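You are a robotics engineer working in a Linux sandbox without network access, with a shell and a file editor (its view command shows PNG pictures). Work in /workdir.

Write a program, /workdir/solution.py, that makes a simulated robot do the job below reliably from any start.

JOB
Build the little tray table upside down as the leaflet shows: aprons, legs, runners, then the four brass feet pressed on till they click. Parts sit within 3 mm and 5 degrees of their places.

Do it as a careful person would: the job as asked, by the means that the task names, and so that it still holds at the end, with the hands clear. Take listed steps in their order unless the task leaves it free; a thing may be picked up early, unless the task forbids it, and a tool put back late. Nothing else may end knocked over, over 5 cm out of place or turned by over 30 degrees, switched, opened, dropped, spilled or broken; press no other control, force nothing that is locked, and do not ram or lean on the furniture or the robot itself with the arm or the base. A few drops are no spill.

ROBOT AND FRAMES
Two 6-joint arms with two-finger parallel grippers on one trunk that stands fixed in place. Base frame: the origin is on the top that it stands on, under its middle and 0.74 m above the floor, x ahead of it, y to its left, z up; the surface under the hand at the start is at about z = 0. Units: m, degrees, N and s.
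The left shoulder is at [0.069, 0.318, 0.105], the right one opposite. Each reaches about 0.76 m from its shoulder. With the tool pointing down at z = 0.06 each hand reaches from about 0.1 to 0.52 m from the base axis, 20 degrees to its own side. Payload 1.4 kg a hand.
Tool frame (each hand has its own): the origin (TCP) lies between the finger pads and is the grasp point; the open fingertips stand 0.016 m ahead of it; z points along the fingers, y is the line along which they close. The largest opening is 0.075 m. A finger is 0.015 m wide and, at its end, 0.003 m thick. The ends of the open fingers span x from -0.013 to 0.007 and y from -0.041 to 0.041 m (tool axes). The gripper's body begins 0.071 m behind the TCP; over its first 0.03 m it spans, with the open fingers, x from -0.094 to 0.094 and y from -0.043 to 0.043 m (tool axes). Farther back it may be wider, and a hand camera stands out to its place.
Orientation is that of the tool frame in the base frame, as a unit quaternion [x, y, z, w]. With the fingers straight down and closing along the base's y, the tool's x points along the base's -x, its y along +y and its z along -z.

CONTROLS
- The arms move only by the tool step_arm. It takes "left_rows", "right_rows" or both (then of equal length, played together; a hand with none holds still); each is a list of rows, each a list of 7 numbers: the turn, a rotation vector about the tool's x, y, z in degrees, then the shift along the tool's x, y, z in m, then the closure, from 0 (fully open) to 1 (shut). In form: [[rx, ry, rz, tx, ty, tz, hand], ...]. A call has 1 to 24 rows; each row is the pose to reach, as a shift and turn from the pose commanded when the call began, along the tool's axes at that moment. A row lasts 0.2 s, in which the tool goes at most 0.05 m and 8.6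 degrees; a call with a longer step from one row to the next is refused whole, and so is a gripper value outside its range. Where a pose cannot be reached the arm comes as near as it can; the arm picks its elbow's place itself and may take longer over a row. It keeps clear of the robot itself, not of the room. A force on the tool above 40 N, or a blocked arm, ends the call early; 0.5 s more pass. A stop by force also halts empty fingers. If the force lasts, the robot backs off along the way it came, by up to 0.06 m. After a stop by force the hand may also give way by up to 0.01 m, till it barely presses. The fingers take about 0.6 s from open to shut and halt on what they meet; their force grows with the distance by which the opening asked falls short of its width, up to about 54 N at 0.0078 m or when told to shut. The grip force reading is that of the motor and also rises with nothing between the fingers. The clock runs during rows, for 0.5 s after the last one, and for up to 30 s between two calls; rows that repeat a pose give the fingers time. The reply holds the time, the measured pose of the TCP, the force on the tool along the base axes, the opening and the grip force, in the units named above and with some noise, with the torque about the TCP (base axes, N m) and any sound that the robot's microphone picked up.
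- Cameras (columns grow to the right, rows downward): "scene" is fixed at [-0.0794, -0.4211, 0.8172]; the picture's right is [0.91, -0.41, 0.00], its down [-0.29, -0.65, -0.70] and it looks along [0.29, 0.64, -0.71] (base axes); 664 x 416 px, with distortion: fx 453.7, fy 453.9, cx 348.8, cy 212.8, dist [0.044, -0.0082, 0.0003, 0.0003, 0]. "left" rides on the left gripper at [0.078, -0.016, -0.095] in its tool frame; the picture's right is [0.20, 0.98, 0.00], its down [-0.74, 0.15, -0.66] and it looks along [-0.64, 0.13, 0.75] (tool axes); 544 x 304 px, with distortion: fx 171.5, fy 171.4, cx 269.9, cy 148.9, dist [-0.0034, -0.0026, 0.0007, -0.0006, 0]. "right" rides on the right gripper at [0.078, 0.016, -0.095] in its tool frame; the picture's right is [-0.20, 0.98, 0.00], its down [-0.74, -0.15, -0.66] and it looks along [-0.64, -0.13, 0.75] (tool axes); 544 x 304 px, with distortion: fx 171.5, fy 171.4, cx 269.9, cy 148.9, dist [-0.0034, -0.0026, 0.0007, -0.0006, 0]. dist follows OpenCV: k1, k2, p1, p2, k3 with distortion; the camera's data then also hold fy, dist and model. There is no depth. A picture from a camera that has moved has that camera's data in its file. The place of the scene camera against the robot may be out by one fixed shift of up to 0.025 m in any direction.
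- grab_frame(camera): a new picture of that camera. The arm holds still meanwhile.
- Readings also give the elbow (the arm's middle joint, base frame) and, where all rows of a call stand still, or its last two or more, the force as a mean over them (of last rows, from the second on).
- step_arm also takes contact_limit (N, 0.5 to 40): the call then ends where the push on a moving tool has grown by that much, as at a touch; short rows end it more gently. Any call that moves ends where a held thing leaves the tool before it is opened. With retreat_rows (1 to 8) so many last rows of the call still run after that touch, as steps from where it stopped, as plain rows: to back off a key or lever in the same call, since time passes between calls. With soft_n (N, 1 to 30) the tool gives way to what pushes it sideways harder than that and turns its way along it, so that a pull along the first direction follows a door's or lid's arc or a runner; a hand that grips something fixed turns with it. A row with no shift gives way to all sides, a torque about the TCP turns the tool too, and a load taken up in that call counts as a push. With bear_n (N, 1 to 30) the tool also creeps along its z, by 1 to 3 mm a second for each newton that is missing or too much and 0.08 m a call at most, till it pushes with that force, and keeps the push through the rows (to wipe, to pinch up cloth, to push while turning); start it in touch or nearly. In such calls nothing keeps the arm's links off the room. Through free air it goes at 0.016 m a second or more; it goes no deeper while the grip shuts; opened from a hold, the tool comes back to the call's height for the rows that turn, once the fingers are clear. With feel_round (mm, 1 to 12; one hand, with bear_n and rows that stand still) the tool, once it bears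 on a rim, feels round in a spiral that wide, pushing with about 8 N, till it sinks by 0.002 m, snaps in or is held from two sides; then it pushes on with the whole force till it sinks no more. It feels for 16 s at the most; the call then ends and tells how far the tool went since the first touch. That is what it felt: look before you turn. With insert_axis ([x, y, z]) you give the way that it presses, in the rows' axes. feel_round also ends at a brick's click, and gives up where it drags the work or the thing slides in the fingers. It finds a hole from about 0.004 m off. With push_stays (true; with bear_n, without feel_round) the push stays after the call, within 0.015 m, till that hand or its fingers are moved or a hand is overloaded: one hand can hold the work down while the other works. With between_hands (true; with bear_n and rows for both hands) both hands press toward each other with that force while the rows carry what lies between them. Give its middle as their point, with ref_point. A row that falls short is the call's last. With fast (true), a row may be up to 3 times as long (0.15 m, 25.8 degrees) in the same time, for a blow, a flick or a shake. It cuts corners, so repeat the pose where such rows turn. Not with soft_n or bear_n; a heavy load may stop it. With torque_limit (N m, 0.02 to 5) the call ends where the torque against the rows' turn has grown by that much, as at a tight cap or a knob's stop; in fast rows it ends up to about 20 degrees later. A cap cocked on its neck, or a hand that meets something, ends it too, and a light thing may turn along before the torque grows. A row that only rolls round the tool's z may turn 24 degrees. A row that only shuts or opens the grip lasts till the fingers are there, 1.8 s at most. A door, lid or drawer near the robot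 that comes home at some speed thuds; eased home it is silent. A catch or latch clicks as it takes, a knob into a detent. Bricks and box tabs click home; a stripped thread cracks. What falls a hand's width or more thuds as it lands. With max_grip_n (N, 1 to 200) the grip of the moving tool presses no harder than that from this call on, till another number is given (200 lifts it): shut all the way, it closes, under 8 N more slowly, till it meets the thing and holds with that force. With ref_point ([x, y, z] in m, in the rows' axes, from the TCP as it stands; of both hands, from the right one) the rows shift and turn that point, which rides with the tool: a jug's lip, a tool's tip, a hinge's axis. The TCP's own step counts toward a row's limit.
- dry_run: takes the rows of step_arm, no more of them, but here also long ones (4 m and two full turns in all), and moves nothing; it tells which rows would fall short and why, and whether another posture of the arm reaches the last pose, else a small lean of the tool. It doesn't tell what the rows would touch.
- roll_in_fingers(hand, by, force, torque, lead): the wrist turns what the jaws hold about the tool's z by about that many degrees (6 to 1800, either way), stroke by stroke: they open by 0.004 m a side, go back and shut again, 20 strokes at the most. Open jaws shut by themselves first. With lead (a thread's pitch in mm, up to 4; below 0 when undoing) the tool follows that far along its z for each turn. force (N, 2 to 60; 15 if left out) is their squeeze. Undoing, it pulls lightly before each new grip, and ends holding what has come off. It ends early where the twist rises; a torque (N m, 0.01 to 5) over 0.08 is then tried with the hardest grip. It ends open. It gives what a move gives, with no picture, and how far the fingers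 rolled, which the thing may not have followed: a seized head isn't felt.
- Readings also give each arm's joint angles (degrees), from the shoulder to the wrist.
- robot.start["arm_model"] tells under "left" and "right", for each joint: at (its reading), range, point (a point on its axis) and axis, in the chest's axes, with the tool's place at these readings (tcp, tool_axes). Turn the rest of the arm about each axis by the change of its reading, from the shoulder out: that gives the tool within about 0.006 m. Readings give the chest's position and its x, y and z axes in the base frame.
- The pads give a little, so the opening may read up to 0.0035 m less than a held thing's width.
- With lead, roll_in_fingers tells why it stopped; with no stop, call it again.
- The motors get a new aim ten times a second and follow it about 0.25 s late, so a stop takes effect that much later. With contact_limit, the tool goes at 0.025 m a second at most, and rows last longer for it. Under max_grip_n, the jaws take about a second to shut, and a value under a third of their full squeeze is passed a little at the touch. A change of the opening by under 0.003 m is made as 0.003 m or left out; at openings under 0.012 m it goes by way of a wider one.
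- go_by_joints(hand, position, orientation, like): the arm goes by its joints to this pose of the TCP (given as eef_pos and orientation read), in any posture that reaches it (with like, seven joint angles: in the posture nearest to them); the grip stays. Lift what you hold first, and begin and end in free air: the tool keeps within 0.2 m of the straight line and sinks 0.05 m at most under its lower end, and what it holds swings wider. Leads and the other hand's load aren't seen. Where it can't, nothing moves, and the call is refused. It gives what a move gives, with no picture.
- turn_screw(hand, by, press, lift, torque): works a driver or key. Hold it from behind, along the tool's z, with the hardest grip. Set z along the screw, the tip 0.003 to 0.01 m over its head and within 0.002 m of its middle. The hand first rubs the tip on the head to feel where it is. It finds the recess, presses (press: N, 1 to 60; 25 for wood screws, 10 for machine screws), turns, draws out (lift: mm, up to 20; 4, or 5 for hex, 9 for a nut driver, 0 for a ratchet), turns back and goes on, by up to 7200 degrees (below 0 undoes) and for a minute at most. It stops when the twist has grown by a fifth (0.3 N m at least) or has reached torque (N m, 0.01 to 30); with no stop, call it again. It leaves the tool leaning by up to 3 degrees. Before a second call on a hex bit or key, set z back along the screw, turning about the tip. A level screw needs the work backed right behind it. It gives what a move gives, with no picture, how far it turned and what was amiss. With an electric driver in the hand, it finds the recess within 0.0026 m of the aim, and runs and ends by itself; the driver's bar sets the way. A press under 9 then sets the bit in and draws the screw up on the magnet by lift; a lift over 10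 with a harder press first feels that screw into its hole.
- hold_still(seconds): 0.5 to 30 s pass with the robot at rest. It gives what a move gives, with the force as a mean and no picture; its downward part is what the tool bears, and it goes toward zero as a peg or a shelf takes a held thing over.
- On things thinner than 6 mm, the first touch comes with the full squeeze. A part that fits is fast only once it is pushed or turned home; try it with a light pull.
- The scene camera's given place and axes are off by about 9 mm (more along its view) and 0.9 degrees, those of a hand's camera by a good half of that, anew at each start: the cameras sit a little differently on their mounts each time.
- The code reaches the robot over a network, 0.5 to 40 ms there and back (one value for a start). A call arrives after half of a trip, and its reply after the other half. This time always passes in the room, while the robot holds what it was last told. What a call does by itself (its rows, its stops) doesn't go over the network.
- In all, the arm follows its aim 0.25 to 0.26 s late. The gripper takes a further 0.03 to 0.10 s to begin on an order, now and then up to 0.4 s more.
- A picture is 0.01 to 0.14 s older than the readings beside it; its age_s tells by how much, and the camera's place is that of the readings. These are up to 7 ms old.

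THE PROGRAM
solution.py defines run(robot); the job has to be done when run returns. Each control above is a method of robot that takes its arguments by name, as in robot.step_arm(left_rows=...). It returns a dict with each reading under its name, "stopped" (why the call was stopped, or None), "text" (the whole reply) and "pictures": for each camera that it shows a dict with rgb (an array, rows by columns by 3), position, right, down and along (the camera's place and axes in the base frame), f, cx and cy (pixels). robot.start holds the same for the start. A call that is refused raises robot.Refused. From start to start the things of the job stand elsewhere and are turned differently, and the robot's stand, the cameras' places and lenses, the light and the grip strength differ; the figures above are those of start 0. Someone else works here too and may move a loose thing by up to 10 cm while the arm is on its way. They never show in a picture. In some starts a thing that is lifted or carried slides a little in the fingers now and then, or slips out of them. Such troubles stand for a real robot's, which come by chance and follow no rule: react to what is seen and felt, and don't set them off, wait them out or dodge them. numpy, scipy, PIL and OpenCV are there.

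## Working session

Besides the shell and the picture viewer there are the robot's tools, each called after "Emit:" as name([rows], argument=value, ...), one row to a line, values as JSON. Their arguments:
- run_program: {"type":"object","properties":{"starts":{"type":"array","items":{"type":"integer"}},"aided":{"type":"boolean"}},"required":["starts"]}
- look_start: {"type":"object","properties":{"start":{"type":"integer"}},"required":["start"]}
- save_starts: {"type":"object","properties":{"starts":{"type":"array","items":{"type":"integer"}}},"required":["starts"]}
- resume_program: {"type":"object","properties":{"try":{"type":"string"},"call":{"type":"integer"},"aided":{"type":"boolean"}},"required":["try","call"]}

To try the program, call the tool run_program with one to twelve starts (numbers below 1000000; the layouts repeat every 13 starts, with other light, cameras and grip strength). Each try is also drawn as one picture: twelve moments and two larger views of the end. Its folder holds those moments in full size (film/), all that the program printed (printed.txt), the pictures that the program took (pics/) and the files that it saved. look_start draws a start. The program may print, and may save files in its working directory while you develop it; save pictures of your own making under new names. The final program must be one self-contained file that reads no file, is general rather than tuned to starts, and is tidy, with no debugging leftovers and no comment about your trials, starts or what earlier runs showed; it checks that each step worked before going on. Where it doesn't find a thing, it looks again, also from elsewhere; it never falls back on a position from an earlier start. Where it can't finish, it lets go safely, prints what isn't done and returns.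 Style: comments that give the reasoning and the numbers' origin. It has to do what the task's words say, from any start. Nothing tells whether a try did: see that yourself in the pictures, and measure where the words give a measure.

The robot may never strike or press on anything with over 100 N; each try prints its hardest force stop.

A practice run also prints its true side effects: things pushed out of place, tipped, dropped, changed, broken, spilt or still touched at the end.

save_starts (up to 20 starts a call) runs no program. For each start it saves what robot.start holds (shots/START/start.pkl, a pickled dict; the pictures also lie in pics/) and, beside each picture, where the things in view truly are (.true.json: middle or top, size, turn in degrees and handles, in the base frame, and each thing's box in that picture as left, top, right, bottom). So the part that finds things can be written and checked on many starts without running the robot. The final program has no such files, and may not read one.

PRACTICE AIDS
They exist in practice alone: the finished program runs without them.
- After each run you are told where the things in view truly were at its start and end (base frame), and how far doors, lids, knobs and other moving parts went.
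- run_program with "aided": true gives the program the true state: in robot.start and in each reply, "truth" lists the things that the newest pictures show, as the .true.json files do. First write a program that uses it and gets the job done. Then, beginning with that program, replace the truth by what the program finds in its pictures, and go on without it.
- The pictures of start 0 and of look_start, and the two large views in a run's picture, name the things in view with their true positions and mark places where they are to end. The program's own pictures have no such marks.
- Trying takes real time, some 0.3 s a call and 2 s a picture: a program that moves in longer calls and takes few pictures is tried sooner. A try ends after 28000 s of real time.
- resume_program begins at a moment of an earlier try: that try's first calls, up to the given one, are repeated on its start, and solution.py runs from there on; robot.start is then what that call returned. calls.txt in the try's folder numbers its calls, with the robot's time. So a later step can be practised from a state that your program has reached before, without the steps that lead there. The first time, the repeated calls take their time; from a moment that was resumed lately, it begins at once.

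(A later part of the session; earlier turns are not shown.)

```bash
cd /workdir && cat src/e_motion.py
```

```text
# -------------------------------------------------------------------------------------- motion

FULL_WIDTH, FINGERTIP = 0.075, 0.016
# How far a joint may stand from its aim before its motor overcomes the friction.
STICTION = np.array([0.2, 0.33, 0.5, 0.4, 0.35, 0.3]) * DEG
STIFFNESS = np.array([80, 80, 80, 10, 10, 10])      # N m/rad: force readings against how far the joints give


class Trouble(Exception):
    """A step didn't work."""


def tool_pose(heading, tilt):
    """Fingers down, the camera looking toward heading, and the fingers leaning that way by tilt."""
    return turn(Z, heading) @ turn(Y, -np.asarray(tilt)) @ FINGERS_DOWN


def gripper_balls(width):
    """Balls (centre and radius, tool frame) that fill the fingers, the gripper's body and its camera."""
    balls = [(x, y, -85, 22) for x in (-72, -45, -15) for y in (-24, 0, 24)]
    balls += [(x, y, -93, 22) for x in (15, 45, 74) for y in (-21, 21)]
    balls += [(-44, 0, -130, 50), (20, 0, -130, 35), (80, 0, -118, 40)]
    for z in (14.4, 8, 1, -7, -16, -27, -40, -56):
        radius = np.interp(z, (-48, -12, 16), (12, 4, 1.5))
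        front, back = 6 - radius, np.interp(z, (-69, 16), (-83, -6)) + radius
        for x in np.linspace(front, back, 2 + int((front - back) / max(7, 2.5 * radius))):
            balls += [(x, side * (width / 2 / MM + radius), z, radius) for side in (1, -1)]
    return np.array(balls) * MM


def shape_balls(shape):
    """Balls that fill a part, in its own frame."""
    balls = []
    for centre, half in shape.boxes:
        radius = min(half)
        axes = [np.linspace(radius - h, h - radius, 1 + int(np.ceil((h - radius) / 0.007))) for h in half]
        balls += [(*point, 1.2 * radius) for point in carry(centre, grid(*axes))]
    return np.array(balls)


def placed(T, balls):
    centres = carry(T, balls[:, :3])
    return np.concatenate([centres, np.broadcast_to(balls[:, 3:], centres.shape[:-1] + (1,))], -1)


def clearance(obstacles, balls):
    """From each obstacle (first axis) to the nearest ball of each set."""
    return (obstacles.distance(balls[..., :3]) - balls[..., 3]).min(-1)


LINK_BALLS = {1: np.array([(0, 0, z, 0.045) for z in (0.13, 0.2, 0.264)]),
              2: np.array([(x, 0, 0.06, 0.04) for x in (0.06, 0.12, 0.18, 0.245)]),
              3: np.array([(0, 0, -0.05, 0.045)])}


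# The robot stops short where these balls of the gripper would meet its columns, their foot plates
# or the pole, each taken as a rod with a radius (mapped with dry_run, good to about 1 cm).
GUARDS = np.array([(-23, 0, -47, 82), (92, 0, -85, 34)]) * MM
TRUNK = Boxes([(shift(0.06, y), (0, 0, 0.095)) for y in (0.3, -0.3)]
              + [(shift(0.07, y), (0, 0.082, 0.061)) for y in (0.3, -0.3)] + [(shift(), (0, 0, 0.2))])
TRUNK_RADII = np.array([0.044, 0.044, 0, 0, 0.03])


def straight(start, goal, count):
    """So many poses along the straight way from start to goal, the goal included."""
    change = twist(inv(start) @ goal)
    return np.array([start @ delta(change * (k + 1) / count) for k in range(count)])


class Arm(ArmModel):
    """One arm: what it was last told, what it reads, and the ways to move it."""

    def __init__(self, robot, side):
        self.robot, self.side, self.closure, self.snapped = robot, side, 0.0, False
        self.held = self.snapshot = None
        super().__init__(side, inv(self.read_pose(robot.start)) @ camera_pose(robot.start["pictures"][side]))
        self.read(robot.start)
        self.aim = self.sent = self.q
        self.sent_known, self.refused = False, np.zeros((0, 6))
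        self.lag, self.lag_looks = np.zeros(6), 0

    def read_pose(self, reply):
        T = shift(*reply[self.side + "_eef_pos"])
        T[:3, :3] = Rotation.from_quat(reply[self.side + "_orientation"]).as_matrix()
        return T

    def read(self, reply):
        self.q = solve(arm_base(self.side), self.read_pose(reply))
        self.width, self.reply = reply[self.side + "_width"], reply

    def commanded(self, q):
        return chain(arm_base(self.side), np.asarray(q))[-1]

    def rows(self, path, closure):
        """The rows of a call that runs through these joint aims."""
        changes = inv(self.commanded(self.sent)) @ self.commanded(path - self.lag)
        changes = [twist(T) / np.repeat([DEG, 1], 3) for T in changes]
        return {self.side + "_rows": [[*change.round(6).tolist(), float(closure)] for change in changes]}

    def play(self, path):
        """Run through these joint aims, one to a row.  Raises Trouble if the robot stops short."""
        for first in range(0, len(path), 20):       # 20 rows stay under half a turn
            aims = path[first:first + 20]
            self.read(self.robot.step_arm(**self.rows(aims, self.closure)))
            self.snapped |= any(sound in str(self.reply.get("heard")) for sound in ("snap", "click"))
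            self.aim, self.sent = aims[-1], aims[-1] - self.lag
            if self.reply["stopped"] or "out of reach" in self.reply["text"]:
                if not self.reply["stopped"]:
                    self.refused = np.vstack([self.refused, self.q])
                self.aim, self.sent, self.sent_known = self.q, self.q, False
                raise Trouble(f"the {self.side} arm stopped short ({self.reply['stopped'] or 'out of reach'})")

    def learn_lag(self):
        """Settled in free air, the arm rests up to a millimetre off its aim, and much the same nearby."""
        self.lag_looks += 1
        self.lag = self.lag + np.clip(self.q - self.sent - self.lag, -STICTION, STICTION) / (self.lag_looks + 0.3)

    def accepts(self, tool):
        """Close to the trunk, ask the robot whether it would go to this true pose, and remember a no."""
        q = self.joints_for(tool)
        if self.trunk_gaps(q).min() > 0.02:
            return True
        self.resync()
        above, inward = self.raised(q[0]), q + np.array([0, -0.4, 0.8, -0.4, 0, 0]) * DEG      # 3 mm to spare
        path = np.vstack([np.linspace(self.aim, above, 8), np.linspace(above, inward, 8)])
        if "fall short" not in self.robot.dry_run(**self.rows(path, self.closure))["text"]:
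            return True
        self.refused = np.vstack([self.refused, q])
        return False

    def resync(self):
        """Rows count from the commanded pose, which only an absolute move makes known."""
        if not self.sent_known:
            T = self.commanded(self.sent)
            self.read(self.robot.go_by_joints(hand=self.side, position=T[:3, 3].tolist(),
                                              orientation=Rotation.from_matrix(T[:3, :3]).as_quat().tolist(),
                                              like=self.reply[self.side + "_joint angles"]))
            self.sent_known = not self.reply["stopped"]

    def between(self, start, goal, stride):
        """Joint aims from start to goal, gently started and stopped, the tool going at most stride a row."""
        poses = self.commanded(np.linspace(start, goal, 9))
        steps = np.array([twist(inv(a) @ b) for a, b in zip(poses, poses[1:])])
        rows = 8 * max(norm(steps[:, 3:]).max() / stride, norm(steps[:, :3]).max() / (8 * DEG))
        speed = np.r_[0.5, np.ones(max(0, int(np.ceil(rows)) - 1)), 0.5]
        return start + (goal - start) * (np.cumsum(speed) / speed.sum())[:, None]

    def glide(self, waypoints, stride=0.04):
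        stops = [self.aim, *waypoints]
        self.play(np.vstack([self.between(a, b, stride) for a, b in zip(stops, stops[1:])]))

    def line(self, goal, stride=0.008):
        """Joint aims along the straight way from the present aim to a true pose of the tool."""
        start = self.tool(self.aim)
        change = twist(inv(start) @ goal)
        count = 1 + int(max(norm(change[3:]) / stride, norm(change[:3]) / (3 * DEG)))
        return np.array([self.joints_for(T) for T in straight(start, goal, count)])

    def shake(self, q):
        """A back-and-forth of each joint by its stiction, signed so that the fingertips move least."""
        frames = chain(arm_base(self.side), q)
        twists = adjoint(inv(frames[-1] @ shift(z=FINGERTIP))) @ joint_twists(frames)
        patterns = grid((1,), *[(1, -1)] * 5) * STICTION
        return patterns[norm(patterns @ twists[3:].T).argmin()]

    def settling(self, q, count=12):
        """A fading shake leaves each joint in the middle of its friction band: 0.4 mm off instead of 2."""
        k = np.arange(count + 1)
        return q + self.shake(q) * (4 * (1 - k / count) * (-1.0) ** k)[:, None]

    def go(self, goal, stride=0.008, settle=False):
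        path = self.line(goal, stride)
        if (self.slacks(path) < np.minimum(0, self.slacks(self.aim)) - 2 * DEG).any():
            raise Trouble("the way leaves the arm's range")
        self.play(np.vstack([path, self.settling(path[-1])]) if settle else path)

    def press(self, tool, point, newtons):
        """Press straight down on a point that the tool meets at this pose.

        Aiming lower would do it too, but the soft joints would then push aside nearly as hard.
        """
        q = self.joints_for(tool)
        twists = joint_twists(chain(self.base(), q + self.errors[self.OFFSET]))
        torques = twists.T @ np.r_[np.cross(point, -UP), -UP] * newtons
        self.play(np.linspace(self.aim, q + torques / STIFFNESS, 6)[1:])

    def grip(self, width):
        self.closure = 1 - width / FULL_WIDTH
        self.play(np.array([self.aim]))

    def trunk_gaps(self, q):
        return np.moveaxis(clearance(TRUNK, placed(self.commanded(q), GUARDS)), 0, -1) - TRUNK_RADII

    def slacks(self, q):
        """How far joint aims keep from each limit, in rad; a gap of 1 cm counts as a degree.

        The limits are the joints' ends, the trunk, the swing axis under the wrist, and refused aims.
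        """
        frames = chain(arm_base(self.side), q)
        gaps = np.concatenate([self.trunk_gaps(q) + 0.015, (inv(frames[0]) @ frames[-2])[..., X, 3:] - 0.04], -1)
        refused = np.abs(q[..., None, :] - self.refused).max(-1) - 3 * DEG
        return np.concatenate([q - LOWEST, HIGHEST - q, gaps * DEG / 0.01, refused], -1)

    def room(self, tools):
        """The least slack at true poses of the tool; the wrist must be in range truly as well as by its reading."""
        true = solve(self.base(), tools)
        return np.minimum(self.slacks(true - self.errors[self.OFFSET]).min(-1), (HIGHEST - np.abs(true))[..., 3:].min(-1))

    def leaning(self, tool):
        """This pose of the tool, its fingers leaning outward as far as the wrist needs to reach it."""
        out = tool[:3, 3] - self.base()[:3, 3]
        spot = shift(*tool[:3, 3]) @ turn(Z, np.arctan2(out[Y], out[X]))
        leans = spot @ turn(Y, -np.arange(0, 50) * DEG) @ inv(spot) @ tool
        room = self.room(leans)
        return leans[np.minimum(room, 0).argmax()]

    def balls(self, q, width=None, load=True):
        """The balls of arm, gripper and held part in the base frame, for joint aims q (... x 6)."""
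        frames = chain(self.base(), q + self.errors[self.OFFSET])
        balls = [placed(frames[k], LINK_BALLS[k]) for k in LINK_BALLS]
        balls.append(placed(frames[-1], gripper_balls(self.width if width is None else width)))
        if self.held and load:
            balls.append(placed(frames[-1] @ self.held.local, shape_balls(self.held.shape)))
        return np.concatenate(balls, -2)

    def raised(self, swing):
        """Drawn in and high, where the arm is in nobody's way."""
        return np.r_[swing, np.array([-28, 105, 68, 0, 0]) * DEG]

    def route(self, goal, obstacles, rng, margin=0.025):
        """Waypoints to the joint aim goal that keep a margin, which may shrink toward tight ends."""
        ends = np.array([self.aim, goal])
        tight, end_points = clearance(obstacles, self.balls(ends))[..., None], self.commanded(ends)[:, None, :3, 3]
        least = np.minimum(2 * DEG, self.slacks(ends).min(0)) - 0.2 * DEG

        def free(a, b):
            q = np.linspace(a, b, 3 + int(np.abs(b - a).max() / (2 * DEG)))
            away = norm(self.commanded(q)[:, :3, 3] - end_points)
            needed = np.minimum(margin, (tight - 0.002 + 0.15 * away).min(1))
            return (self.slacks(q) > least).all() and (clearance(obstacles, self.balls(q)) > needed).all()

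        if free(*ends):
            return [goal]
        # Grow a tree from each end, mostly upward and inward, until the two see each other.
        trees = [[[ends[0]]], [[goal]]]
        for attempt in range(600):
            mine, other = trees[attempt % 2], trees[1 - attempt % 2]
            path = mine[rng.integers(len(mine))] if rng.random() < 0.5 else mine[0]
            toward = self.raised(path[-1][0]) + rng.normal(0, 1, 6) * (15, 20, 20, 20, 20, 50) * DEG
            node = np.clip(path[-1] + (toward - path[-1]) * rng.uniform(0.15, 1), LOWEST + 3 * DEG, HIGHEST - 3 * DEG)
            if free(path[-1], node):
                mine.append(path + [node])
                for back in sorted(other, key=lambda p: np.abs(p[-1] - node).max())[:3]:
                    if free(node, back[-1]):
                        way = (mine[-1] + back[::-1])[::1 - 2 * (attempt % 2)]
                        k = 1
                        while k < len(way) - 1:
                            if free(way[k - 1], way[k + 1]):
                                del way[k]
                            else:
                                k += 1
                        return way[1:]
        raise Trouble("no free way")
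```

```bash
cd /workdir && cat src/f_finding.py
```

```text
# -------------------------------------------------------------------------------- finding things

def silhouette(view, boxes):
    """The pixels that these boxes (base frame) cover in a view."""
    covered, into, nearest = np.zeros_like(view.open), inv(view.arm.camera(view.q)[0]), 0.02
    for pose, half in boxes:
        corners = carry(into @ pose, grid((1, -1), (1, -1), (1, -1)) * half)
        ahead, behind = corners[corners[:, 2] > nearest], corners[corners[:, 2] <= nearest, None]
        cuts = behind + (ahead - behind) * (nearest - behind[..., 2:]) / (ahead - behind)[..., 2:]
        if len(ahead):
            pixels = view.project(np.vstack([ahead, *cuts]))
            cv2.fillConvexPoly(covered, cv2.convexHull((pixels * 16).astype(np.int32)), 1, shift=4)
    return covered > 0


def bench_colour(views):
    """The median colour of the work area in these views, most of which is bare bench and trays."""
    points, colours = grid(np.arange(0.08, 0.46, 0.01), np.arange(-0.55, 0.55, 0.01), (0,)), []
    for view in views:
        seen = carry(inv(view.arm.camera(view.q)[0]), points)
        pixels = view.project(seen)
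        colours.append(view.colours(pixels[None])[0, view.shows(pixels) & (seen[:, 2] > 0.03)])
    return np.median(chroma(np.vstack(colours)), 0)


def tint_cover(view, thing, counted=True):
    """The sum of the thing's own tint over its silhouette, and the number of those pixels."""
    inside = silhouette(view, thing.boxes()) & (view.open > 0) & counted
    return np.array([view.tints[inside, thing.shape.tint].sum(), inside.sum()])


class Search:
    """How a shape is looked for: the heights of the layers, its turns, its likely height and the doubt left."""

    def __init__(self, heights, yaws, rest, degrees, millimetres, least_share=0.35):
        self.heights, self.yaws, self.rest = heights, np.array(yaws) * DEG, rest
        self.cov, self.least_share = spread(degrees, millimetres), least_share


# Parts stand on the bench or 5 mm higher in a tray, and a runner may lie askew on a tray's rim.
# Brass mirrors its surroundings, so only a small share of a foot shows its tint.
HALF_TURN = range(0, 180, 4)
SEARCHES = {
    TOP: Search((0.018,), HALF_TURN, 0, (0, 0, 4), (12, 12, 0.1)),
    LEAFLET: Search((0.005,), range(-130, -49, 4), 0, (0, 0, 3), (12, 12, 0.1), 0.1),
    BASKET: Search((0.02,), range(0, 90, 10), 0, 1, 1),
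    LONG_APRON: Search((0.022,), HALF_TURN, 0.004, (0.3, 0.3, 2), (7, 5, 2.5)),
    SHORT_APRON: Search((0.022,), HALF_TURN, 0.004, (0.3, 0.3, 3), (7, 5, 2.5)),
    RUNNER: Search((0.018,), HALF_TURN, 0.008, (12, 3, 2), (6, 5, 7)),
    LEG: Search((0.03, 0.06, 0.09), (0,), 0.004, (0.3, 0.3, 12), (7, 7, 2.5)),
    FOOT: Search((0.012,), (0,), 0.003, (0.5, 0.5, 0), (5, 5, 2.5), 0.08)}
KNOWN_TURN = spread((0.3, 0.3, 1.2), (4, 4, 2.5))


class Trial:
    """A guess at a thing, fitted to a survey's views, but not yet believed."""

    def __init__(self, survey, shape, pose, hinted=False):
        self.shape, self.hinted = shape, hinted
        self.cov = KNOWN_TURN if hinted else SEARCHES[shape].cov
        with survey.scene.tentatively():
            thing = survey.scene.add(shape, pose, self.cov)
            self.quality = survey.measure(thing) if len(shape.sharp) else 1.0
            self.pose = thing.pose

    def score(self, survey):
        """Tint over root area is a matched filter: greatest for the true shape, whatever the contrast."""
        tint, area = survey.cover(Thing(self.shape, self.pose))
        self.share = tint / area
        if tint < SEARCHES[self.shape].least_share * area or not (self.hinted or survey.vacant(self.shape, self.pose)):
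            return 0.0
        return (1.2 if self.hinted else 1) * self.quality * tint / np.sqrt(area)


def clearness(trial):
    return trial.quality


class Survey:
    """Finds things in a set of views.

    The views are laid over each other as seen from above; what stands at the height of such a layer
    is sharp in it.  The likely spots are then tried by fitting the shape in the nearest views.
    """

    CELL = 2 * MM
    POINTS = (grid(range(320), range(-460, 460), (0,)) * CELL).reshape(320, -1, 3).astype(np.float32)

    def __init__(self, scene, views):
        self.scene, self.views = scene, views

    def layer(self, height, picture):
        """The mean over the views of picture(view), near and steep views counting most."""
        total, weights = 0.0, 0.02
        for view in self.views:
            camera = view.arm.camera(view.q)[0]
            seen = carry((inv(camera) @ shift(z=height)).astype(np.float32), self.POINTS)
            pixels = view.project(seen).astype(np.float32)
            weight = view.shows(pixels) * (seen[..., 2] > 0.03) * (camera[Z, 3] - height) * 0.09 / norm(seen) ** 3
            total = total + weight * cv2.remap(picture(view), pixels, None, cv2.INTER_LINEAR)
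            weights = weights + weight
        return (total / weights).astype(np.float32)

    def unexplained(self, view, tint, but=None):
        """The pixels that no known thing of this tint covers, nor the leaflet with its drawings."""
        return ~silhouette(view, [box for thing in self.scene.things for box in thing.boxes()
                                  if thing is not but and thing.shape.tint in (tint, PAPER)])

    def cover(self, thing):
        return sum(tint_cover(view, thing, self.unexplained(view, thing.shape.tint, but=thing))
                   for view in self.views) + (0, 20)

    def likely(self, shape, count):
        """The poses at which the shape's footprint is most filled with its tint, and the ground round it least."""
        search, (half_x, half_y, _) = SEARCHES[shape], shape.boxes[0][1]
        layer = np.min([self.layer(height, lambda view: view.tints[..., shape.tint] * self.unexplained(view, shape.tint))
                        for height in search.heights], 0)
        margin = 0.012 + 0.1 * half_y
        cells = int((np.hypot(half_x, half_y) + margin) / self.CELL)
        side, answers = np.arange(-cells, cells + 1) * self.CELL, []
        for yaw in search.yaws:
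            beyond = np.abs(carry(turn(Z, -yaw), grid(side, side, (0,))))[:, :2] - (half_x, half_y)
            beyond = beyond.max(1).reshape(len(side), -1)
            inside, around = beyond <= 0, (beyond > 0.3 * margin) & (beyond < margin)
            answers.append(cv2.filter2D(layer, -1, inside / inside.sum() - around / around.sum(),
                                        borderType=cv2.BORDER_CONSTANT))
        best, which, poses = np.max(answers, 0), np.argmax(answers, 0), []
        while len(poses) < count and best.max() > 0.2 * search.least_share:
            at = np.unravel_index(best.argmax(), best.shape)
            pose = shift(*self.POINTS[at][:2], search.rest) @ turn(Z, search.yaws[which[at]])
            best[(np.abs(carry(inv(pose), self.POINTS))[..., :2] < (half_x + margin, half_y + margin)).all(-1)] = 0
            # What doesn't fit on the bench there may lie on the top.
            poses += [pose for pose in (pose, shift(z=TOP_HEIGHT) @ pose) if self.vacant(shape, pose, 0.004)][:1]
        return poses

    def vacant(self, shape, pose, depth=0.0):
        """Whether the shape's core could stand there, at most so deep in a known thing."""
        boxes = Boxes([box for thing in self.scene.things for box in thing.boxes()])
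        return boxes.distance(carry(pose, shape_balls(shape)[:, :3])).min(initial=1) > 0.002 - depth

    def measure(self, thing):
        """Fit the thing in the views that show it best.  Gives the mean quality of the fits."""
        def sight(view):
            expected = self.scene.expect(view, thing)[0]
            return (len(Outline(view, thing.shape, expected, self.scene.hiders(view, thing)))
                    / (norm(expected[:3, 3]) + 0.1) ** 2)

        # The top is large and sharp: it is what the arms' errors are learned from.
        count, quality = (10, 0.6) if thing.shape is TOP else (4, 0.25)
        fits = []
        for view in sorted(self.views, key=sight, reverse=True)[:count]:
            self.scene.begin(view)
            fits.append(self.scene.observe(view, thing, quality=quality))
        return np.average([fit.quality * fit.good for fit in fits], weights=[fit.points + 1 for fit in fits])

    def best_trial(self, shape, pose):
        trial = Trial(self, shape, pose)
        if shape is LEG:        # first the turn of the square block, then which way its slot runs
            trial = max(trial, *(Trial(self, shape, pose @ turn(Z, yaw * DEG)) for yaw in (30, 60)), key=clearness)
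            trial = max(trial, Trial(self, shape, trial.pose @ turn(Z, np.pi / 2)), key=clearness)
        return trial

    def accept(self, shape, pose, cov):
        thing = self.scene.add(shape, pose, cov)
        if shape.tint in (DARK_WOOD, LIGHT_WOOD, BRASS):
            self.measure(thing)
        return thing

    def find(self, wanted, hints=()):
        """Add so many things of each shape to the scene, the clearest first.  The hints are tried too.

        Each thing found takes its pixels out of the search, which lets fainter ones stand out in the next round.
        """
        wanted, found = dict(wanted), []
        trials = [Trial(self, hint.shape, hint.pose, hinted=True) for hint in hints if wanted.get(hint.shape)]
        for least_quality in (0.48, 0.3):
            trials += [self.best_trial(shape, pose) for shape, count in wanted.items() if count
                       for pose in self.likely(shape, 2 * count + 1)]
            while True:
                scores = {trial: trial.score(self) for trial in trials
                          if wanted[trial.shape] and trial.quality > least_quality}
                best = max(scores, key=scores.get, default=None)
                if not scores.get(best):
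                    break
                note("found", best.shape.name, best.pose[:3, 3] / MM, best.quality, best.share, scores[best], best.hinted)
                found.append(self.accept(best.shape, best.pose, best.cov))
                wanted[best.shape] -= 1
        return found

    def square_up(self, legs):
        """Legs in a row straddle the rail, so their slots run along the row."""
        for count in range(len(legs), 2, -1):
            for row in itertools.combinations(legs, count):
                spots = np.array([leg.pose[:2, 3] for leg in row])
                _, (_, across), ((x, y), _) = np.linalg.svd(spots - spots.mean(0), full_matrices=False)
                if across < 0.005:
                    for leg in row:
                        self.scene.remove(leg)
                        self.accept(LEG, shift(*leg.pose[:3, 3]) @ turn(Z, np.arctan2(y, x)), KNOWN_TURN)
                    return

    def roughness(self):
        """Where the bench shows fine detail in all views alike, as the rims of the trays do, from 0 to 1."""
        def detail(view):
            light = chroma(view.rgb)[..., 2]
            return np.clip(light - cv2.GaussianBlur(light, (0, 0), 5), -0.3, 0.3)

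        # The grain of the bench stays under 0.03.
        rough = ramp(cv2.GaussianBlur(np.abs(self.layer(0.008, detail)), (0, 0), 2), 0.025, 0.1)

        def at(points):
            cells = np.rint((points - self.POINTS[0, 0]) / self.CELL).astype(int)
            return rough[cells[..., X].clip(0, len(rough) - 1), cells[..., Y].clip(0, rough.shape[1] - 1)]

        return at
```

```bash
cd /workdir && cat src/g_plan.py
```

```text
# ------------------------------------------------------------------------------------ planning

TILTS = np.arange(-25, 31, 5) * DEG     # forward, the camera sinks; backward, the fingers' backs do
TIP_HALF = 0.006                        # half the width of a fingertip


class Kind:
    """How the parts of one shape are held and where they go.

    places are poses in the top's frame; entry is how far above its place a part first meets the
    work.  grasps holds tool poses in the part's frame, a row for each turn that leaves the part
    looking the same.  The best grasp is the first of offsets, which leaves the near end in sight.
    """

    def __init__(self, shape, places, entry, thickness, tip_height, offsets=(0,), headings=(0,), turns=2):
        self.shape, self.places, self.entry, self.thickness = shape, places, entry, thickness
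        self.tip_height, half = tip_height, shape.boxes[0][1]
        self.corners = grid((half[X], -half[X]), (half[Y], -half[Y]), (0,))
        self.turns = turn(Z, np.arange(turns) * 2 * np.pi / turns)
        offset, heading, tilt = grid(offsets, np.multiply(headings, DEG), TILTS).T
        if shape is LEG:        # the pads' middle goes between the two beads of the shaft
            grasps = shift(z=tip_height + FINGERTIP) @ tool_pose(heading, tilt)
        else:                   # the lower corner of the fingertips stays at tip_height
            grasps = (shift(-offset, 0, tip_height + TIP_HALF * np.abs(np.sin(tilt)))
                      @ tool_pose(heading, tilt) @ shift(z=-FINGERTIP))
        self.grasps = self.turns[:, None] @ grasps
        self.dislike = (((tilt + 5 * DEG) / (30 * DEG)) ** 2 + np.abs(offset - offsets[0]) / 0.02
                        + 0.7 * np.sin(heading) ** 2)
        # Neighbouring aprons stand 14 mm apart, so the fingers go down only 4 mm from a part.
        self.opening = thickness + (0.008 if thickness < 0.01 else 0.012)


def kinds():
    """The leaflet's steps in their order."""
    floor, across = TOP_HEIGHT - GROOVE_DEPTH, turn(Z, np.pi / 2)
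    sides, (x, y) = np.array([1, -1]), grid((LEG_X, -LEG_X), (LEG_Y, -LEG_Y)).T
    runner_level = floor + LEG_SHOULDER
    peg = LEG_HEIGHT - LEG_SHOULDER
    return [
        Kind(LONG_APRON, shift(0, sides * LEG_Y, floor), GROOVE_DEPTH, 0.008, 0.0115, (0.042, 0.06, 0.02)),
        Kind(SHORT_APRON, shift(sides * SHORT_APRON_X, 0, floor) @ across, GROOVE_DEPTH, 0.008, 0.0115, (0, 0.02, 0.036, -0.02)),
        Kind(LEG, shift(x, y, floor), APRON_HEIGHT, 0.018, 0.0575, headings=range(0, 180, 15)),
        Kind(RUNNER, shift(sides * LEG_X, 0, runner_level) @ across, peg, 0.024, 0.002, (0.016, 0.035, -0.01)),
        Kind(FOOT, shift(x, y, runner_level + RUNNER_HEIGHT), peg - RUNNER_HEIGHT, 0.018, 0.0025, turns=24)]


def strain(arm, tools, lift, width, obstacles):
    """The cost of working at these tool poses and lift above them: endless if out of reach or blocked."""
    both = np.stack([tools, shift(z=lift) @ tools])
    room, cost = arm.room(both).min(0), np.full(tools.shape[:-2], np.inf)
    reached = room > 0
    if reached.any():
        balls = arm.balls(solve(arm.base(), both[:, reached]) - arm.errors[arm.OFFSET], width, load=False)
        balls[..., 3] *= np.where(balls[..., 3] > 0.02, 1.2, 1)      # the bulk is less well known than the tips
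        gap = clearance(obstacles.near(balls, 0.03), balls).min((0, 1), initial=0.03)
        cost[reached] = np.where(gap > 0, 3 * np.exp(-gap / 0.003) + 3 * np.exp(-room[reached] / (3 * DEG)), np.inf)
    return cost


class Move:
    """Which arm takes which part with which grasp, and where to: a place in the top, or a spot on the bench."""

    def __init__(self, cost, arm, part, grasp, goal, final, last_tool):
        self.cost, self.arm, self.part, self.grasp, self.goal, self.final = cost, arm, part, grasp, goal, final
        self.tools = [last_tool] if arm.held else [part.pose @ grasp, last_tool]
```

```bash
cd /workdir && cat src/h_work.py
```

```text
# ------------------------------------------------------------------------------------- the job

NUDGE = spread((0, 0, 3), (3, 3, 0))                # a part on the bench that isn't quite where it was seen
TOP_NUDGE = spread((0, 0, 1), (2, 2, 0))
LEAN = spread((0.25, 0.25, 0), (0.2, 0.2, 0))       # a leg has play in its pocket: about 0.5 mm at the peg
HOVER = 0.003
TALLEST = 0.125                                     # a leg on its rail; the hands stay above it while they search

# Rings of viewpoints round each arm's base: radii to try, the tool's tilt and spin, and the swings.
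INNER_RINGS = (((0.17,), 12, 30, range(75, -76, -50)), ((0.29,), 16, 30, range(-62, 76, 33)))
OUTER_RING = (((0.4, 0.36, 0.32), 8, 85, range(-45, 56, 25)),)


class Lost(Trouble):
    """A thing isn't where it was."""


class Job:
    def __init__(self, robot):
        self.robot, self.rng, self.kinds = robot, np.random.default_rng(0), kinds()
        self.arms = [Arm(robot, side) for side in SIDES]
        self.scene, self.top, self.roughness = Scene(self.arms), None, None
        self.surveys = self.setbacks = 0
        self.regrasp, self.bad_spots = False, []

    # What is where

    def other(self, arm):
        return self.arms[arm is self.arms[0]]

    def parts(self, shape, parent):
        return [thing for thing in self.scene.things if thing.shape is shape and thing.parent is parent]

    def free_places(self, kind):
        taken = [part.local[:3, 3] for part in self.parts(kind.shape, self.top)] if self.top else []
        return [place for place in kind.places if all(norm(place[:3, 3] - spot) > 0.02 for spot in taken)]

    def obstacles(self, *skip):
        """The bench, the pole and the arms' feet, and all things but these."""
        boxes = [(shift(z=-1), (2, 2, 1)), (shift(), (0.025, 0.025, 1)), (shift(), (0.05, 0.05, 0.08))]
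        boxes += [(arm.base() @ shift(z=-0.05), (0.04, 0.04, 0.07)) for arm in self.arms]
        return boxes + [box for thing in self.scene.things if thing not in skip for box in thing.boxes()]

    def surroundings(self, arm, floor):
        """What a travelling arm keeps away from: also the other arm, and all below the floor's height."""
        other = self.other(arm)
        boxes = [(shift(*ball[:3]), [0.9 * ball[3]] * 3) for ball in other.balls(other.q) if ball[3] > 0.02]
        return Boxes(boxes + self.obstacles(arm.held) + [(shift(), (2, 2, floor))])

    # Getting about

    def travel(self, arm, aim, floor=0.04):
        """Go round everything to a joint aim; the usual floor clears the trays' rims and racks."""
        arm.resync()
        arm.lag, arm.lag_looks = np.zeros(6), 0
        arm.glide(arm.route(aim, self.surroundings(arm, floor), self.rng))

    def travel_to_first(self, arm, aims, floor=0.04):
        """Go to the first of these joint aims that is in range and well clear.  Tells whether there was one."""
        aims = np.array(aims)
        gaps = clearance(self.surroundings(arm, floor), arm.balls(aims)).min(0)
        usable = aims[(arm.slacks(aims).min(-1) > -0.5 * DEG) & (gaps > 0.015)]
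        if len(usable):
            self.travel(arm, usable[0], floor)
        return len(usable) > 0

    def park(self, arm):
        aim = np.array([90 * SIDES[arm.side], -5, 80, 80, 0, 0]) * DEG
        if np.abs(arm.aim - aim).max() > 2 * DEG:
            self.travel(arm, aim, floor=0.075)

    def rise(self, arm, height):
        """Straight up, as far as that is in range without leaning, then on up."""
        goal, path = shift(z=height) @ arm.pose, straight(arm.pose, shift(z=height) @ arm.pose, 10)
        upright = path[np.cumprod(arm.room(path) > -DEG) > 0]
        if 0 < len(upright) < len(path):
            arm.go(upright[-1])
        arm.go(goal if len(upright) == len(path) else arm.leaning(goal))

    # Looking

    def view(self, arm):
        view = View(self.robot.grab_frame(camera=arm.side)["pictures"][arm.side], arm, arm.width)
        arm.q = view.q
        return view

    def look(self, arm, measure_held=False):
        """Take a picture and measure the top in it, and whether the held part has slid.

        The held part always looks the same, so measuring it again and again would only pile up
        the errors of its model.
        """
        view = self.view(arm)
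        view.mask_gripper()
        self.scene.begin(view)
        view.top_fit = self.scene.observe(view, self.top, TOP_NUDGE, quality=0.55)
        if arm.held:
            slide = arm.snapshot.slide(view) if arm.snapshot else None
            if slide is not None:
                note("SLID", twist(slide) * SC)
                arm.held.local = slide @ arm.held.local
                into = adjoint(inv(arm.held.local) @ self.pads(arm))
                self.scene.filter.loosen(arm.held, into @ spread((0.1, 1.2, 0.1), (0.7, 0.1, 0.8)) @ into.T)
            if measure_held or slide is not None and arm.held.shape.tint == LIGHT_WOOD:
                self.scene.observe(view, arm.held)
            if measure_held or slide is not None or not arm.snapshot:
                arm.snapshot = Snapshot(view, arm.held, self.pads(arm))
        return view

    def pads(self, arm):
        """The tool frame, turned about the line of closing till its z runs along the held part's."""
        x, _, z, _ = arm.held.local[:, Z]
        return turn(Y, np.arctan2(x, z))

    def look_from_aside(self, arm, part, tool):
        """Look from behind this pose of the tool and turned aside, which shows what a view along the part hides."""
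        middle, aims = shift(*part.pose[:3, 3]), []
        for back in (0.06, 0.09, 0.13):
            both = [middle @ turn(Z, angle * DEG) @ inv(middle) @ tool @ shift(z=-back) for angle in (45, -45)]
            aims += sorted((arm.joints_for(arm.leaning(pose)) for pose in both), key=lambda aim: abs(aim[5]))
        self.travel_to_first(arm, aims)
        return self.look(arm)

    def check(self, view, part, move=NUDGE):
        """Measure a part in a view.  Raises Lost if neither its edges nor its colour are there."""
        fit = self.scene.observe(view, part, move, quality=0.3)
        tint, area = tint_cover(view, part)
        note("check", part.shape.name, fit.points, fit.quality, fit.good, tint / (area + 1), area)
        seen = tint >= SEARCHES[part.shape].least_share * area
        if area > 60 and not (seen or fit.good and fit.quality > 0.5):
            raise Lost(f"a {part.shape.name} isn't where it was")
        return fit

    # Finding everything

    def wake(self):
        """Get both hands up, and measure how each camera sits by the look of its open fingers."""
        for arm in self.arms:
            self.rise(arm, 0.05)
            arm.glide([arm.raised(arm.q[0])])
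            self.travel(arm, arm.raised(SIDES[arm.side] * 70 * DEG), TALLEST)
            self.scene.observe(self.view(arm), Thing(fingers_shape(FULL_WIDTH), np.eye(4), arm))

    def look_round(self, rings):
        """Views from rings round both arms; each survey after the first takes them from other places."""
        views = []
        for arm in self.arms:
            side, sign = SIDES[arm.side], (-1) ** self.surveys
            self.park(self.other(arm))
            if not arm.held:
                arm.grip(0.004)         # shut fingers hide less
            for radii, tilt, spin, swings in rings:
                for swing in np.array(swings) + self.rng.uniform(-15, 15) * (self.surveys > 0):
                    ring = arm_base(arm.side) @ turn(Z, side * swing * DEG) @ shift(radii, 0, 0.135 if arm.held else 0.075)
                    aims, sign = solve(arm.base(), ring @ tool_pose(0, tilt * DEG)), -sign
                    aims[:, 3] = np.minimum(aims[:, 3], HIGHEST[3] - 2 * DEG)
                    aims[:, 4:] = sign * side * np.array([8, -spin]) * DEG
                    if self.travel_to_first(arm, aims, TALLEST):
                        views.append(self.view(arm))
                        views[-1].mask_gripper()
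                        if arm.held:
                            views[-1].open[silhouette(views[-1], arm.held.boxes())] = 0
            self.park(arm)
            if arm.bench_colour is None:
                arm.bench_colour = bench_colour([view for view in views if view.arm is arm])
        return views

    def find_top(self, survey):
        """Find the top anew.  If it has been moved, what is already set in it moves along."""
        if self.top is None:
            self.top, = survey.find({TOP: 1}) or [None]
        else:
            old, self.top.local = self.top.local, shift(z=-1)       # out of the way of the search
            trials = [Trial(survey, TOP, pose) for pose in survey.likely(TOP, 1)]
            self.top.local = old
            for trial in trials:
                pose = min(trial.pose, trial.pose @ turn(Z, np.pi), key=lambda T: norm(twist(inv(old) @ T)[:3]))
                change = twist(inv(old) @ pose)
                if trial.quality > 0.5 and (norm(change[3:]) > 0.008 or norm(change[:3]) > 2 * DEG):
                    self.top.local = pose
                    self.scene.attach(self.top, None, np.zeros((6, 6)), KNOWN_TURN * np.diag([0, 0, 1, 1, 1, 0]))
            self.scene.filter.loosen(self.top, TOP_NUDGE)
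            survey.measure(self.top)
        if self.top is None:
            raise Lost("the top is nowhere to be seen")

    def take_stock(self):
        """Look the whole bench over and find all that is loose on it afresh."""
        survey = Survey(self.scene, self.look_round(INNER_RINGS))
        self.surveys += 1
        hints = [thing for thing in self.scene.things if thing.parent is None and thing is not self.top]
        for thing in hints:
            self.scene.remove(thing)
        self.find_top(survey)
        survey.find({LEAFLET: 1, BASKET: 1}, hints)
        survey.views += self.look_round(OUTER_RING)         # this one comes near the leaflet
        for part in [part for part in self.scene.things if part.parent is self.top and part.shape is not FOOT]:
            tint, area = survey.cover(part)
            if area > 300 and tint < 0.15 * area:
                self.scene.remove(part)
        # A part that slipped from the fingers over its place may have fallen in.
        kind = self.next_kind()
        hints += [Thing(kind.shape, self.top.pose @ place) for place in self.free_places(kind) if self.surveys > 1]
        for tint in (LIGHT_WOOD, DARK_WOOD, BRASS):
            survey.find({kind.shape: len(kind.places) - sum(thing.shape is kind.shape for thing in self.scene.things)
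                         for kind in self.kinds if kind.shape.tint == tint}, hints)
        survey.square_up([leg for leg in self.parts(LEG, None) if leg.pose[Z, 3] < 0.008])
        for part in self.parts(kind.shape, None):
            if kind.shape is not FOOT and self.seated(kind, part):
                self.scene.attach(part, self.top)
        self.roughness = survey.roughness()

    # Choosing the next move

    def next_kind(self):
        """The first of the leaflet's steps that isn't done."""
        return next((kind for kind in self.kinds if self.free_places(kind)), None)

    def choose(self, kind):
        """The easiest move for a part of this kind that the robot accepts."""
        while True:
            move = self.easiest(kind)
            if move.cost == np.inf:
                raise Trouble(f"no {kind.shape.name} can be brought to its place")
            if all(move.arm.accepts(tool) for tool in move.tools):
                return move

    def easiest(self, kind):
        """A move into the table, or, if that is much harder, to a spot on the bench for a new grasp."""
        def costs(arm, pose, lift, skip=None, held=False):
            tools = pose @ (grasps if held else kind.grasps)
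            cost = strain(arm, tools, lift, kind.opening, Boxes(self.obstacles(skip, *carried)))
            # After a setback chance has a say, so that the same thing isn't tried over and over.
            return cost + (0 if held and carried else kind.dislike) + self.setbacks * self.rng.random(cost.shape)

        def best(puts, frame, final):
            for (arm, part), take in takes.items():
                for goal, put in puts[arm]:
                    k = (take.min(0) + put.min(0)).argmin()
                    first, last = take[:, k].argmin(), put[:, k].argmin()
                    yield Move(take[first, k] + put[last, k], arm, part, grasps[first, k], goal @ kind.turns[last],
                               final, frame @ goal @ grasps[last, k])

        def into_table(arm, held):
            return [(place, costs(arm, self.top.pose @ place, kind.entry + HOVER, held=held))
                    for place in self.free_places(kind)]

        carried = [arm.held for arm in self.arms if arm.held]
        if carried:
            grasps, takes = kind.turns[:, None] @ inv(carried[0].local), {(carried[0].parent, carried[0]): np.zeros((1, 1))}
        else:
            grasps = kind.grasps
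            takes = {(arm, part): costs(arm, part.pose, 0.022, part) + self.under_fingertips(kind, part)
                     for arm in self.arms for part in self.parts(kind.shape, None)}
        if not takes:
            raise Lost(f"no {kind.shape.name} is in sight")
        arms = {arm for arm, _ in takes}
        moves = list(best({arm: into_table(arm, True) for arm in arms}, self.top.pose, True))
        for move in moves:
            move.cost += 50 * self.regrasp
        if min(move.cost for move in moves) > 6:
            puts, stops = {arm: into_table(arm, False) for arm in self.arms}, {arm: [] for arm in arms}
            for spot, doubt in self.spots(kind):
                there = {arm: costs(arm, spot, 0.022) for arm in self.arms}
                onward = min((there[arm].min(0) + put.min(0)).min() for arm in self.arms for _, put in puts[arm])
                for arm in arms:
                    stops[arm].append((spot, (costs(arm, spot, 0.022, held=True) if carried else there[arm]) + onward + doubt + 2))
            moves += best(stops, np.eye(4), False)
        return min(moves, key=lambda move: move.cost)

    def under_fingertips(self, kind, part):
        """The cost of each grasp for bringing the fingertips down where a tray's rim may be."""
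        if kind.tip_height > 0.01:
            return 0.0
        tips = grid((-TIP_HALF, 0, TIP_HALF), np.outer((1, -1), kind.opening / 2 + np.array([0.002, 0.006])).ravel(), (FINGERTIP,))
        return 3 * self.roughness(carry(part.pose @ kind.grasps, tips)).mean(-1)

    def spots(self, kind, count=16):
        """Clear, smooth spots on the bench between the arms, each with the cost of doubting that."""
        x, y, yaw = grid(np.arange(0.1, 0.4, 0.02), np.arange(-0.2, 0.21, 0.04), (0, 90 * DEG)).T
        poses = shift(x, y) @ turn(Z, yaw)
        half = kind.corners[0] + 0.008
        under = carry(poses, grid(np.linspace(-half[X], half[X], 40), np.linspace(-half[Y], half[Y], 7), (0,)))
        doubt = 8 * np.percentile(self.roughness(under), 92, axis=1)
        boxes = self.obstacles(*(arm.held for arm in self.arms))[1:] + [(T, (0.02, 0.02, 0.02)) for T in self.bad_spots]
        clear = clearance(Boxes(boxes), placed(poses, shape_balls(kind.shape))).min(0) > 0.015
        order = np.argsort(doubt + np.hypot(x - 0.15, y) / 0.15)
        return [(poses[k], doubt[k]) for k in order if clear[k]][:count]

    # Picking

    def pick(self, kind, move):
        arm, part = move.arm, move.part
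        self.park(self.other(arm))
        arm.grip(kind.opening)
        self.scene.filter.loosen(part, spread((0, 0, 0.7), (2, 2, 1.5)))
        self.check(self.look_from_aside(arm, part, part.pose @ move.grasp), part)
        self.travel(arm, arm.joints_for(arm.leaning(shift(z=0.08 if kind.shape is LEG else 0.05) @ part.pose @ move.grasp)))
        arm.go(arm.leaning(shift(z=0.032) @ part.pose @ move.grasp), settle=True)
        self.check(self.look(arm), part)
        arm.learn_lag()
        for _ in range(2):
            arm.go(part.pose @ move.grasp, settle=True)
            self.scene.observe(self.look(arm), part, NUDGE, quality=0.3)
            miss = arm.pose[:3, 3] - (part.pose @ move.grasp)[:3, 3]
            note("at part", miss / MM)
            if miss[Z] > 0.004:
                raise Trouble(f"something is in the fingers' way at a {kind.shape.name}")
            arm.learn_lag()
            if norm(miss) < 0.0012:
                break
        arm.grip(0)
        if abs(arm.width - kind.thickness + 0.001) > 0.003:     # the pads give by about 1 mm
            arm.grip(kind.opening)
            raise Lost(f"the fingers missed a {kind.shape.name}")
        self.take_over(arm, part, move.grasp)
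        self.look(arm)
        self.rise(arm, 0.04)
        self.look(arm, measure_held=True)

    def take_over(self, arm, part, grasp):
        """The pads centre the part and square it up; a round one keeps its turn."""
        self.scene.attach(part, arm)
        arm.held, arm.snapshot, self.regrasp = part, None, False
        pads, kept = self.pads(arm), np.diag([0, 1, part.shape in (LEG, FOOT), 1, 0, 1])
        into = adjoint(inv(part.local) @ pads)
        part.local = pads @ delta(kept @ twist(inv(pads) @ part.local @ grasp @ pads)) @ inv(grasp @ pads)
        self.scene.attach(part, arm, into @ kept @ np.linalg.inv(into),
                          into @ spread((0.4, 0.15, 0.45), (0.3, 0.4, 0.3)) @ into.T)

    # Putting in

    def offset(self, part, place):
        """The part's pose as seen from its place."""
        return inv(self.top.pose @ place) @ part.pose

    def corner_offsets(self, kind, part, place):
        return carry(self.offset(part, place), kind.corners) - kind.corners

    def seated(self, kind, part):
        """Whether a part is at a free place of its kind, within what the job allows."""
        for place, like in itertools.product(self.free_places(kind), kind.turns):
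            change = twist(self.offset(part, place @ like))
            if norm(change[:3]) < 4.5 * DEG and norm(change[3:]) < 0.003:
                return self.corner_offsets(kind, part, place @ like)[:, Z].max() < 0.0045
        return False

    def over(self, arm, place, height):
        return self.top.pose @ place @ shift(z=height) @ inv(arm.held.local)

    def sight_place(self, arm, kind, place, measure_held=False):
        """Look at a place.  Gives it as it truly is: for runners and feet, moved along with the legs' pegs."""
        view = self.look(arm, measure_held)
        if view.top_fit.points > 40 and not view.top_fit.good and view.top_fit.quality < 0.5:
            raise Lost("the top isn't where it was")
        leans = []
        for leg in self.parts(LEG, self.top) if kind.shape in (RUNNER, FOOT) else ():
            if (np.abs((inv(place) @ leg.local)[:2, 3]) < kind.corners[0, :2]).all():
                self.scene.filter.loosen(leg, LEAN)
                self.scene.observe(view, leg, 16 * LEAN)
                peg = (leg.local @ shift(z=LEG_HEIGHT))[:2, 3]
                leans.append(np.clip(peg - np.sign(peg) * (LEG_X, LEG_Y), -0.004, 0.004))
                note("peg", leans[-1] / MM)
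        return shift(*np.mean(leans or [(0, 0)], 0)) @ place

    def lower(self, arm, kind, place, heights, sway=0.0):
        """Down through these heights with a shake, swaying and twisting by so much.  Gives the height reached."""
        k = np.arange(len(heights))
        sways = shift(sway * np.cos(k), sway * np.sin(k)) @ turn(Z, sway / kind.corners[0, X] * np.sin(0.7 * k))
        aims = np.array([arm.joints_for(self.over(arm, place @ T, height)) for T, height in zip(sways, heights)])
        aims += arm.shake(aims[0]) * 1.5 * (-1.0) ** k[:, None]
        arm.play(np.vstack([aims, arm.joints_for(self.over(arm, place, heights[-1]))]))
        note("lowered", twist(self.offset(arm.held, place)) * SC)
        return self.offset(arm.held, place)[Z, 3]

    def insert(self, kind, move):
        arm, part = move.arm, move.part
        self.park(self.other(arm))
        self.travel(arm, arm.joints_for(arm.leaning(self.over(arm, move.goal, kind.entry + 0.025))))
        place = self.sight_place(arm, kind, move.goal, measure_held=kind.shape.tint == LIGHT_WOOD)
        level, arm.snapped = kind.entry, False
        # If it sticks, it is tried on a widening spiral, and turned either way by its play.
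        for attempt, play in enumerate((0, 0, 1, -1, 0, 1, -1, 2, -2, 0)):
            radius = 0.0009 * np.sqrt(max(attempt - 1, 0))
            aside = (shift(radius * np.cos(2.4 * attempt), radius * np.sin(2.4 * attempt))
                     @ turn(Z, play * 0.0006 / kind.corners[0, X]))
            for _ in range(3):
                arm.go(self.over(arm, place @ aside, level + HOVER), settle=True)
                place = self.sight_place(arm, kind, move.goal)
                arm.learn_lag()
                note("seen", attempt, twist(self.offset(part, place @ aside)) * SC)
                if norm(self.corner_offsets(kind, part, place @ aside)[:, :2]).max() < 0.0012:
                    break
            heights = np.linspace(level + HOVER, level - 0.005, 12)
            if self.lower(arm, kind, place @ aside, heights, 0.0007 * (attempt > 0)) < level - 0.002:
                self.lower(arm, kind, place, np.linspace(level - 0.005, -0.004, 6 + int(level / 0.003)))
            self.look(arm)
            height = self.corner_offsets(kind, part, place)[:, Z].max()
            note("down", twist(self.offset(part, place)) * SC, height / MM)
            if kind.shape is FOOT:
                if height < 0.0045 and self.press_home(arm, place):     # on the peg it stands 1 to 3 mm high
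                    break
            elif height < 0.0035:
                break
            level = GROOVE_DEPTH if kind.shape is LEG and height < 0.02 else kind.entry
        else:
            raise Trouble(f"a {kind.shape.name} won't go in")
        if kind.shape is FOOT:      # the click says more than the pictures
            self.scene.attach(part, self.top)
            part.local = place
            self.let_go(arm, kind)
        else:
            self.scene.attach(part, None, cov=spread(0.7, 0.7))
            self.let_go(arm, kind)
            fit = self.check(self.look_from_aside(arm, part, move.tools[-1]), part, spread(2, 3))
            note("released", twist(self.offset(part, place)) * SC, self.seated(kind, part))
            if not self.seated(kind, part):
                raise Trouble(f"a {kind.shape.name} isn't seated")
            self.scene.attach(part, self.top)
        self.setbacks = 0

    def press_home(self, arm, place):
        """Press a foot ever harder till it clicks; that takes 12 to 26 N, and the robot stops at 40.

        The legs stand loose and tip over at 1 cm, so the aim is moved against any lean.
        """
        aside = np.zeros(2)
        for newtons in (10, 14, 18, 22, 26, 30, 33):
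            with contextlib.suppress(Trouble):
                arm.press(self.over(arm, place @ shift(*aside), -0.001), (self.top.pose @ place)[:3, 3], newtons)
            offset = self.offset(arm.held, place)[:3, 3]
            note("press", newtons, twist(self.offset(arm.held, place)) * SC, arm.reply[arm.side + "_ft_force"], arm.snapped)
            if arm.snapped or norm(offset[:2]) > 0.005 or offset[Z] < -0.005:
                break
            aside -= 0.7 * offset[:2]
        return arm.snapped

    def put_down(self, kind, move):
        arm, part = move.arm, move.part
        self.park(self.other(arm))
        self.travel(arm, arm.joints_for(arm.leaning(shift(z=0.04) @ move.goal @ inv(part.local))))
        self.look(arm)
        # The bench and a tray's floor will do, but not a rim or a rack, which are 15 mm high.
        for height, stride in ((0.006, 0.005), (-0.003, 0.002)):
            arm.go(shift(z=height) @ move.goal @ inv(part.local), stride, settle=height < 0)
            note("put", twist(inv(move.goal) @ part.pose) * SC)
            if part.pose[Z, 3] > max(height + 0.005, 0.008):
                self.bad_spots.append(move.goal)
                raise Trouble("something is in the way on the bench")
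        self.scene.attach(part, None, cov=spread(0.7, 0.7))
        self.let_go(arm, kind)

    def let_go(self, arm, kind):
        """Take the push off, open, and rise."""
        arm.held = None
        arm.glide([arm.q])
        arm.grip(kind.opening)
        self.rise(arm, 0.065 if kind.shape is LEG else 0.03)

    # The whole of it

    def recover(self, trouble):
        """Get the hands clear, and find out how things stand."""
        self.setbacks += 1
        self.regrasp = not isinstance(trouble, Lost) and any(arm.held for arm in self.arms)
        for arm in self.arms:
            if arm.pose[Z, 3] < 0.2:
                self.rise(arm, 0.05)
            if arm.held and arm.width < 0.004:
                self.scene.remove(arm.held)
                arm.held, self.regrasp = None, False
        self.take_stock()

    def build(self):
        """Work till the table stands, or till one step has failed five times over."""
        self.wake()
        trouble = None
        for _ in range(80):         # about 30 moves are needed
            try:
                if trouble:
                    self.recover(trouble)
                elif self.roughness is None:
                    self.take_stock()
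                trouble, kind = None, self.next_kind()
                if kind is None:
                    return
                move = self.choose(kind)
                note("MOVE", kind.shape.name, move.arm.side, "held" if move.arm.held else "", move.part.pose[:3, 3] / MM, move.goal[:3, 3] / MM, move.final, move.cost, twist(inv(tool_pose(0, 0)) @ move.grasp) * SC)
                step = self.pick if not move.arm.held else self.insert if move.final else self.put_down
                step(kind, move)
            except (Trouble, self.robot.Refused) as error:
                print("Setback:", error)
                note("SETBACK", error)
                trouble = error
                if self.setbacks >= 5:
                    return

    def finish(self):
        """Set down what is still held, take the hands away, and tell what isn't done."""
        for arm in self.arms:
            with contextlib.suppress(Trouble, self.robot.Refused):
                if arm.pose[Z, 3] < 0.2:
                    self.rise(arm, 0.05)
                if arm.held:
                    kind = next(kind for kind in self.kinds if kind.shape is arm.held.shape)
                    self.regrasp = True
                    move = self.choose(kind)
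                    if not move.final:
                        self.put_down(kind, move)
                self.park(arm)
        missing = [f"{len(self.free_places(kind))} x {kind.shape.name}" for kind in self.kinds if self.free_places(kind)]
        print("Not fitted: " + ", ".join(missing) if missing else "The table is built.")


def run(robot):
    job = Job(robot)
    job.build()
    job.finish()
```

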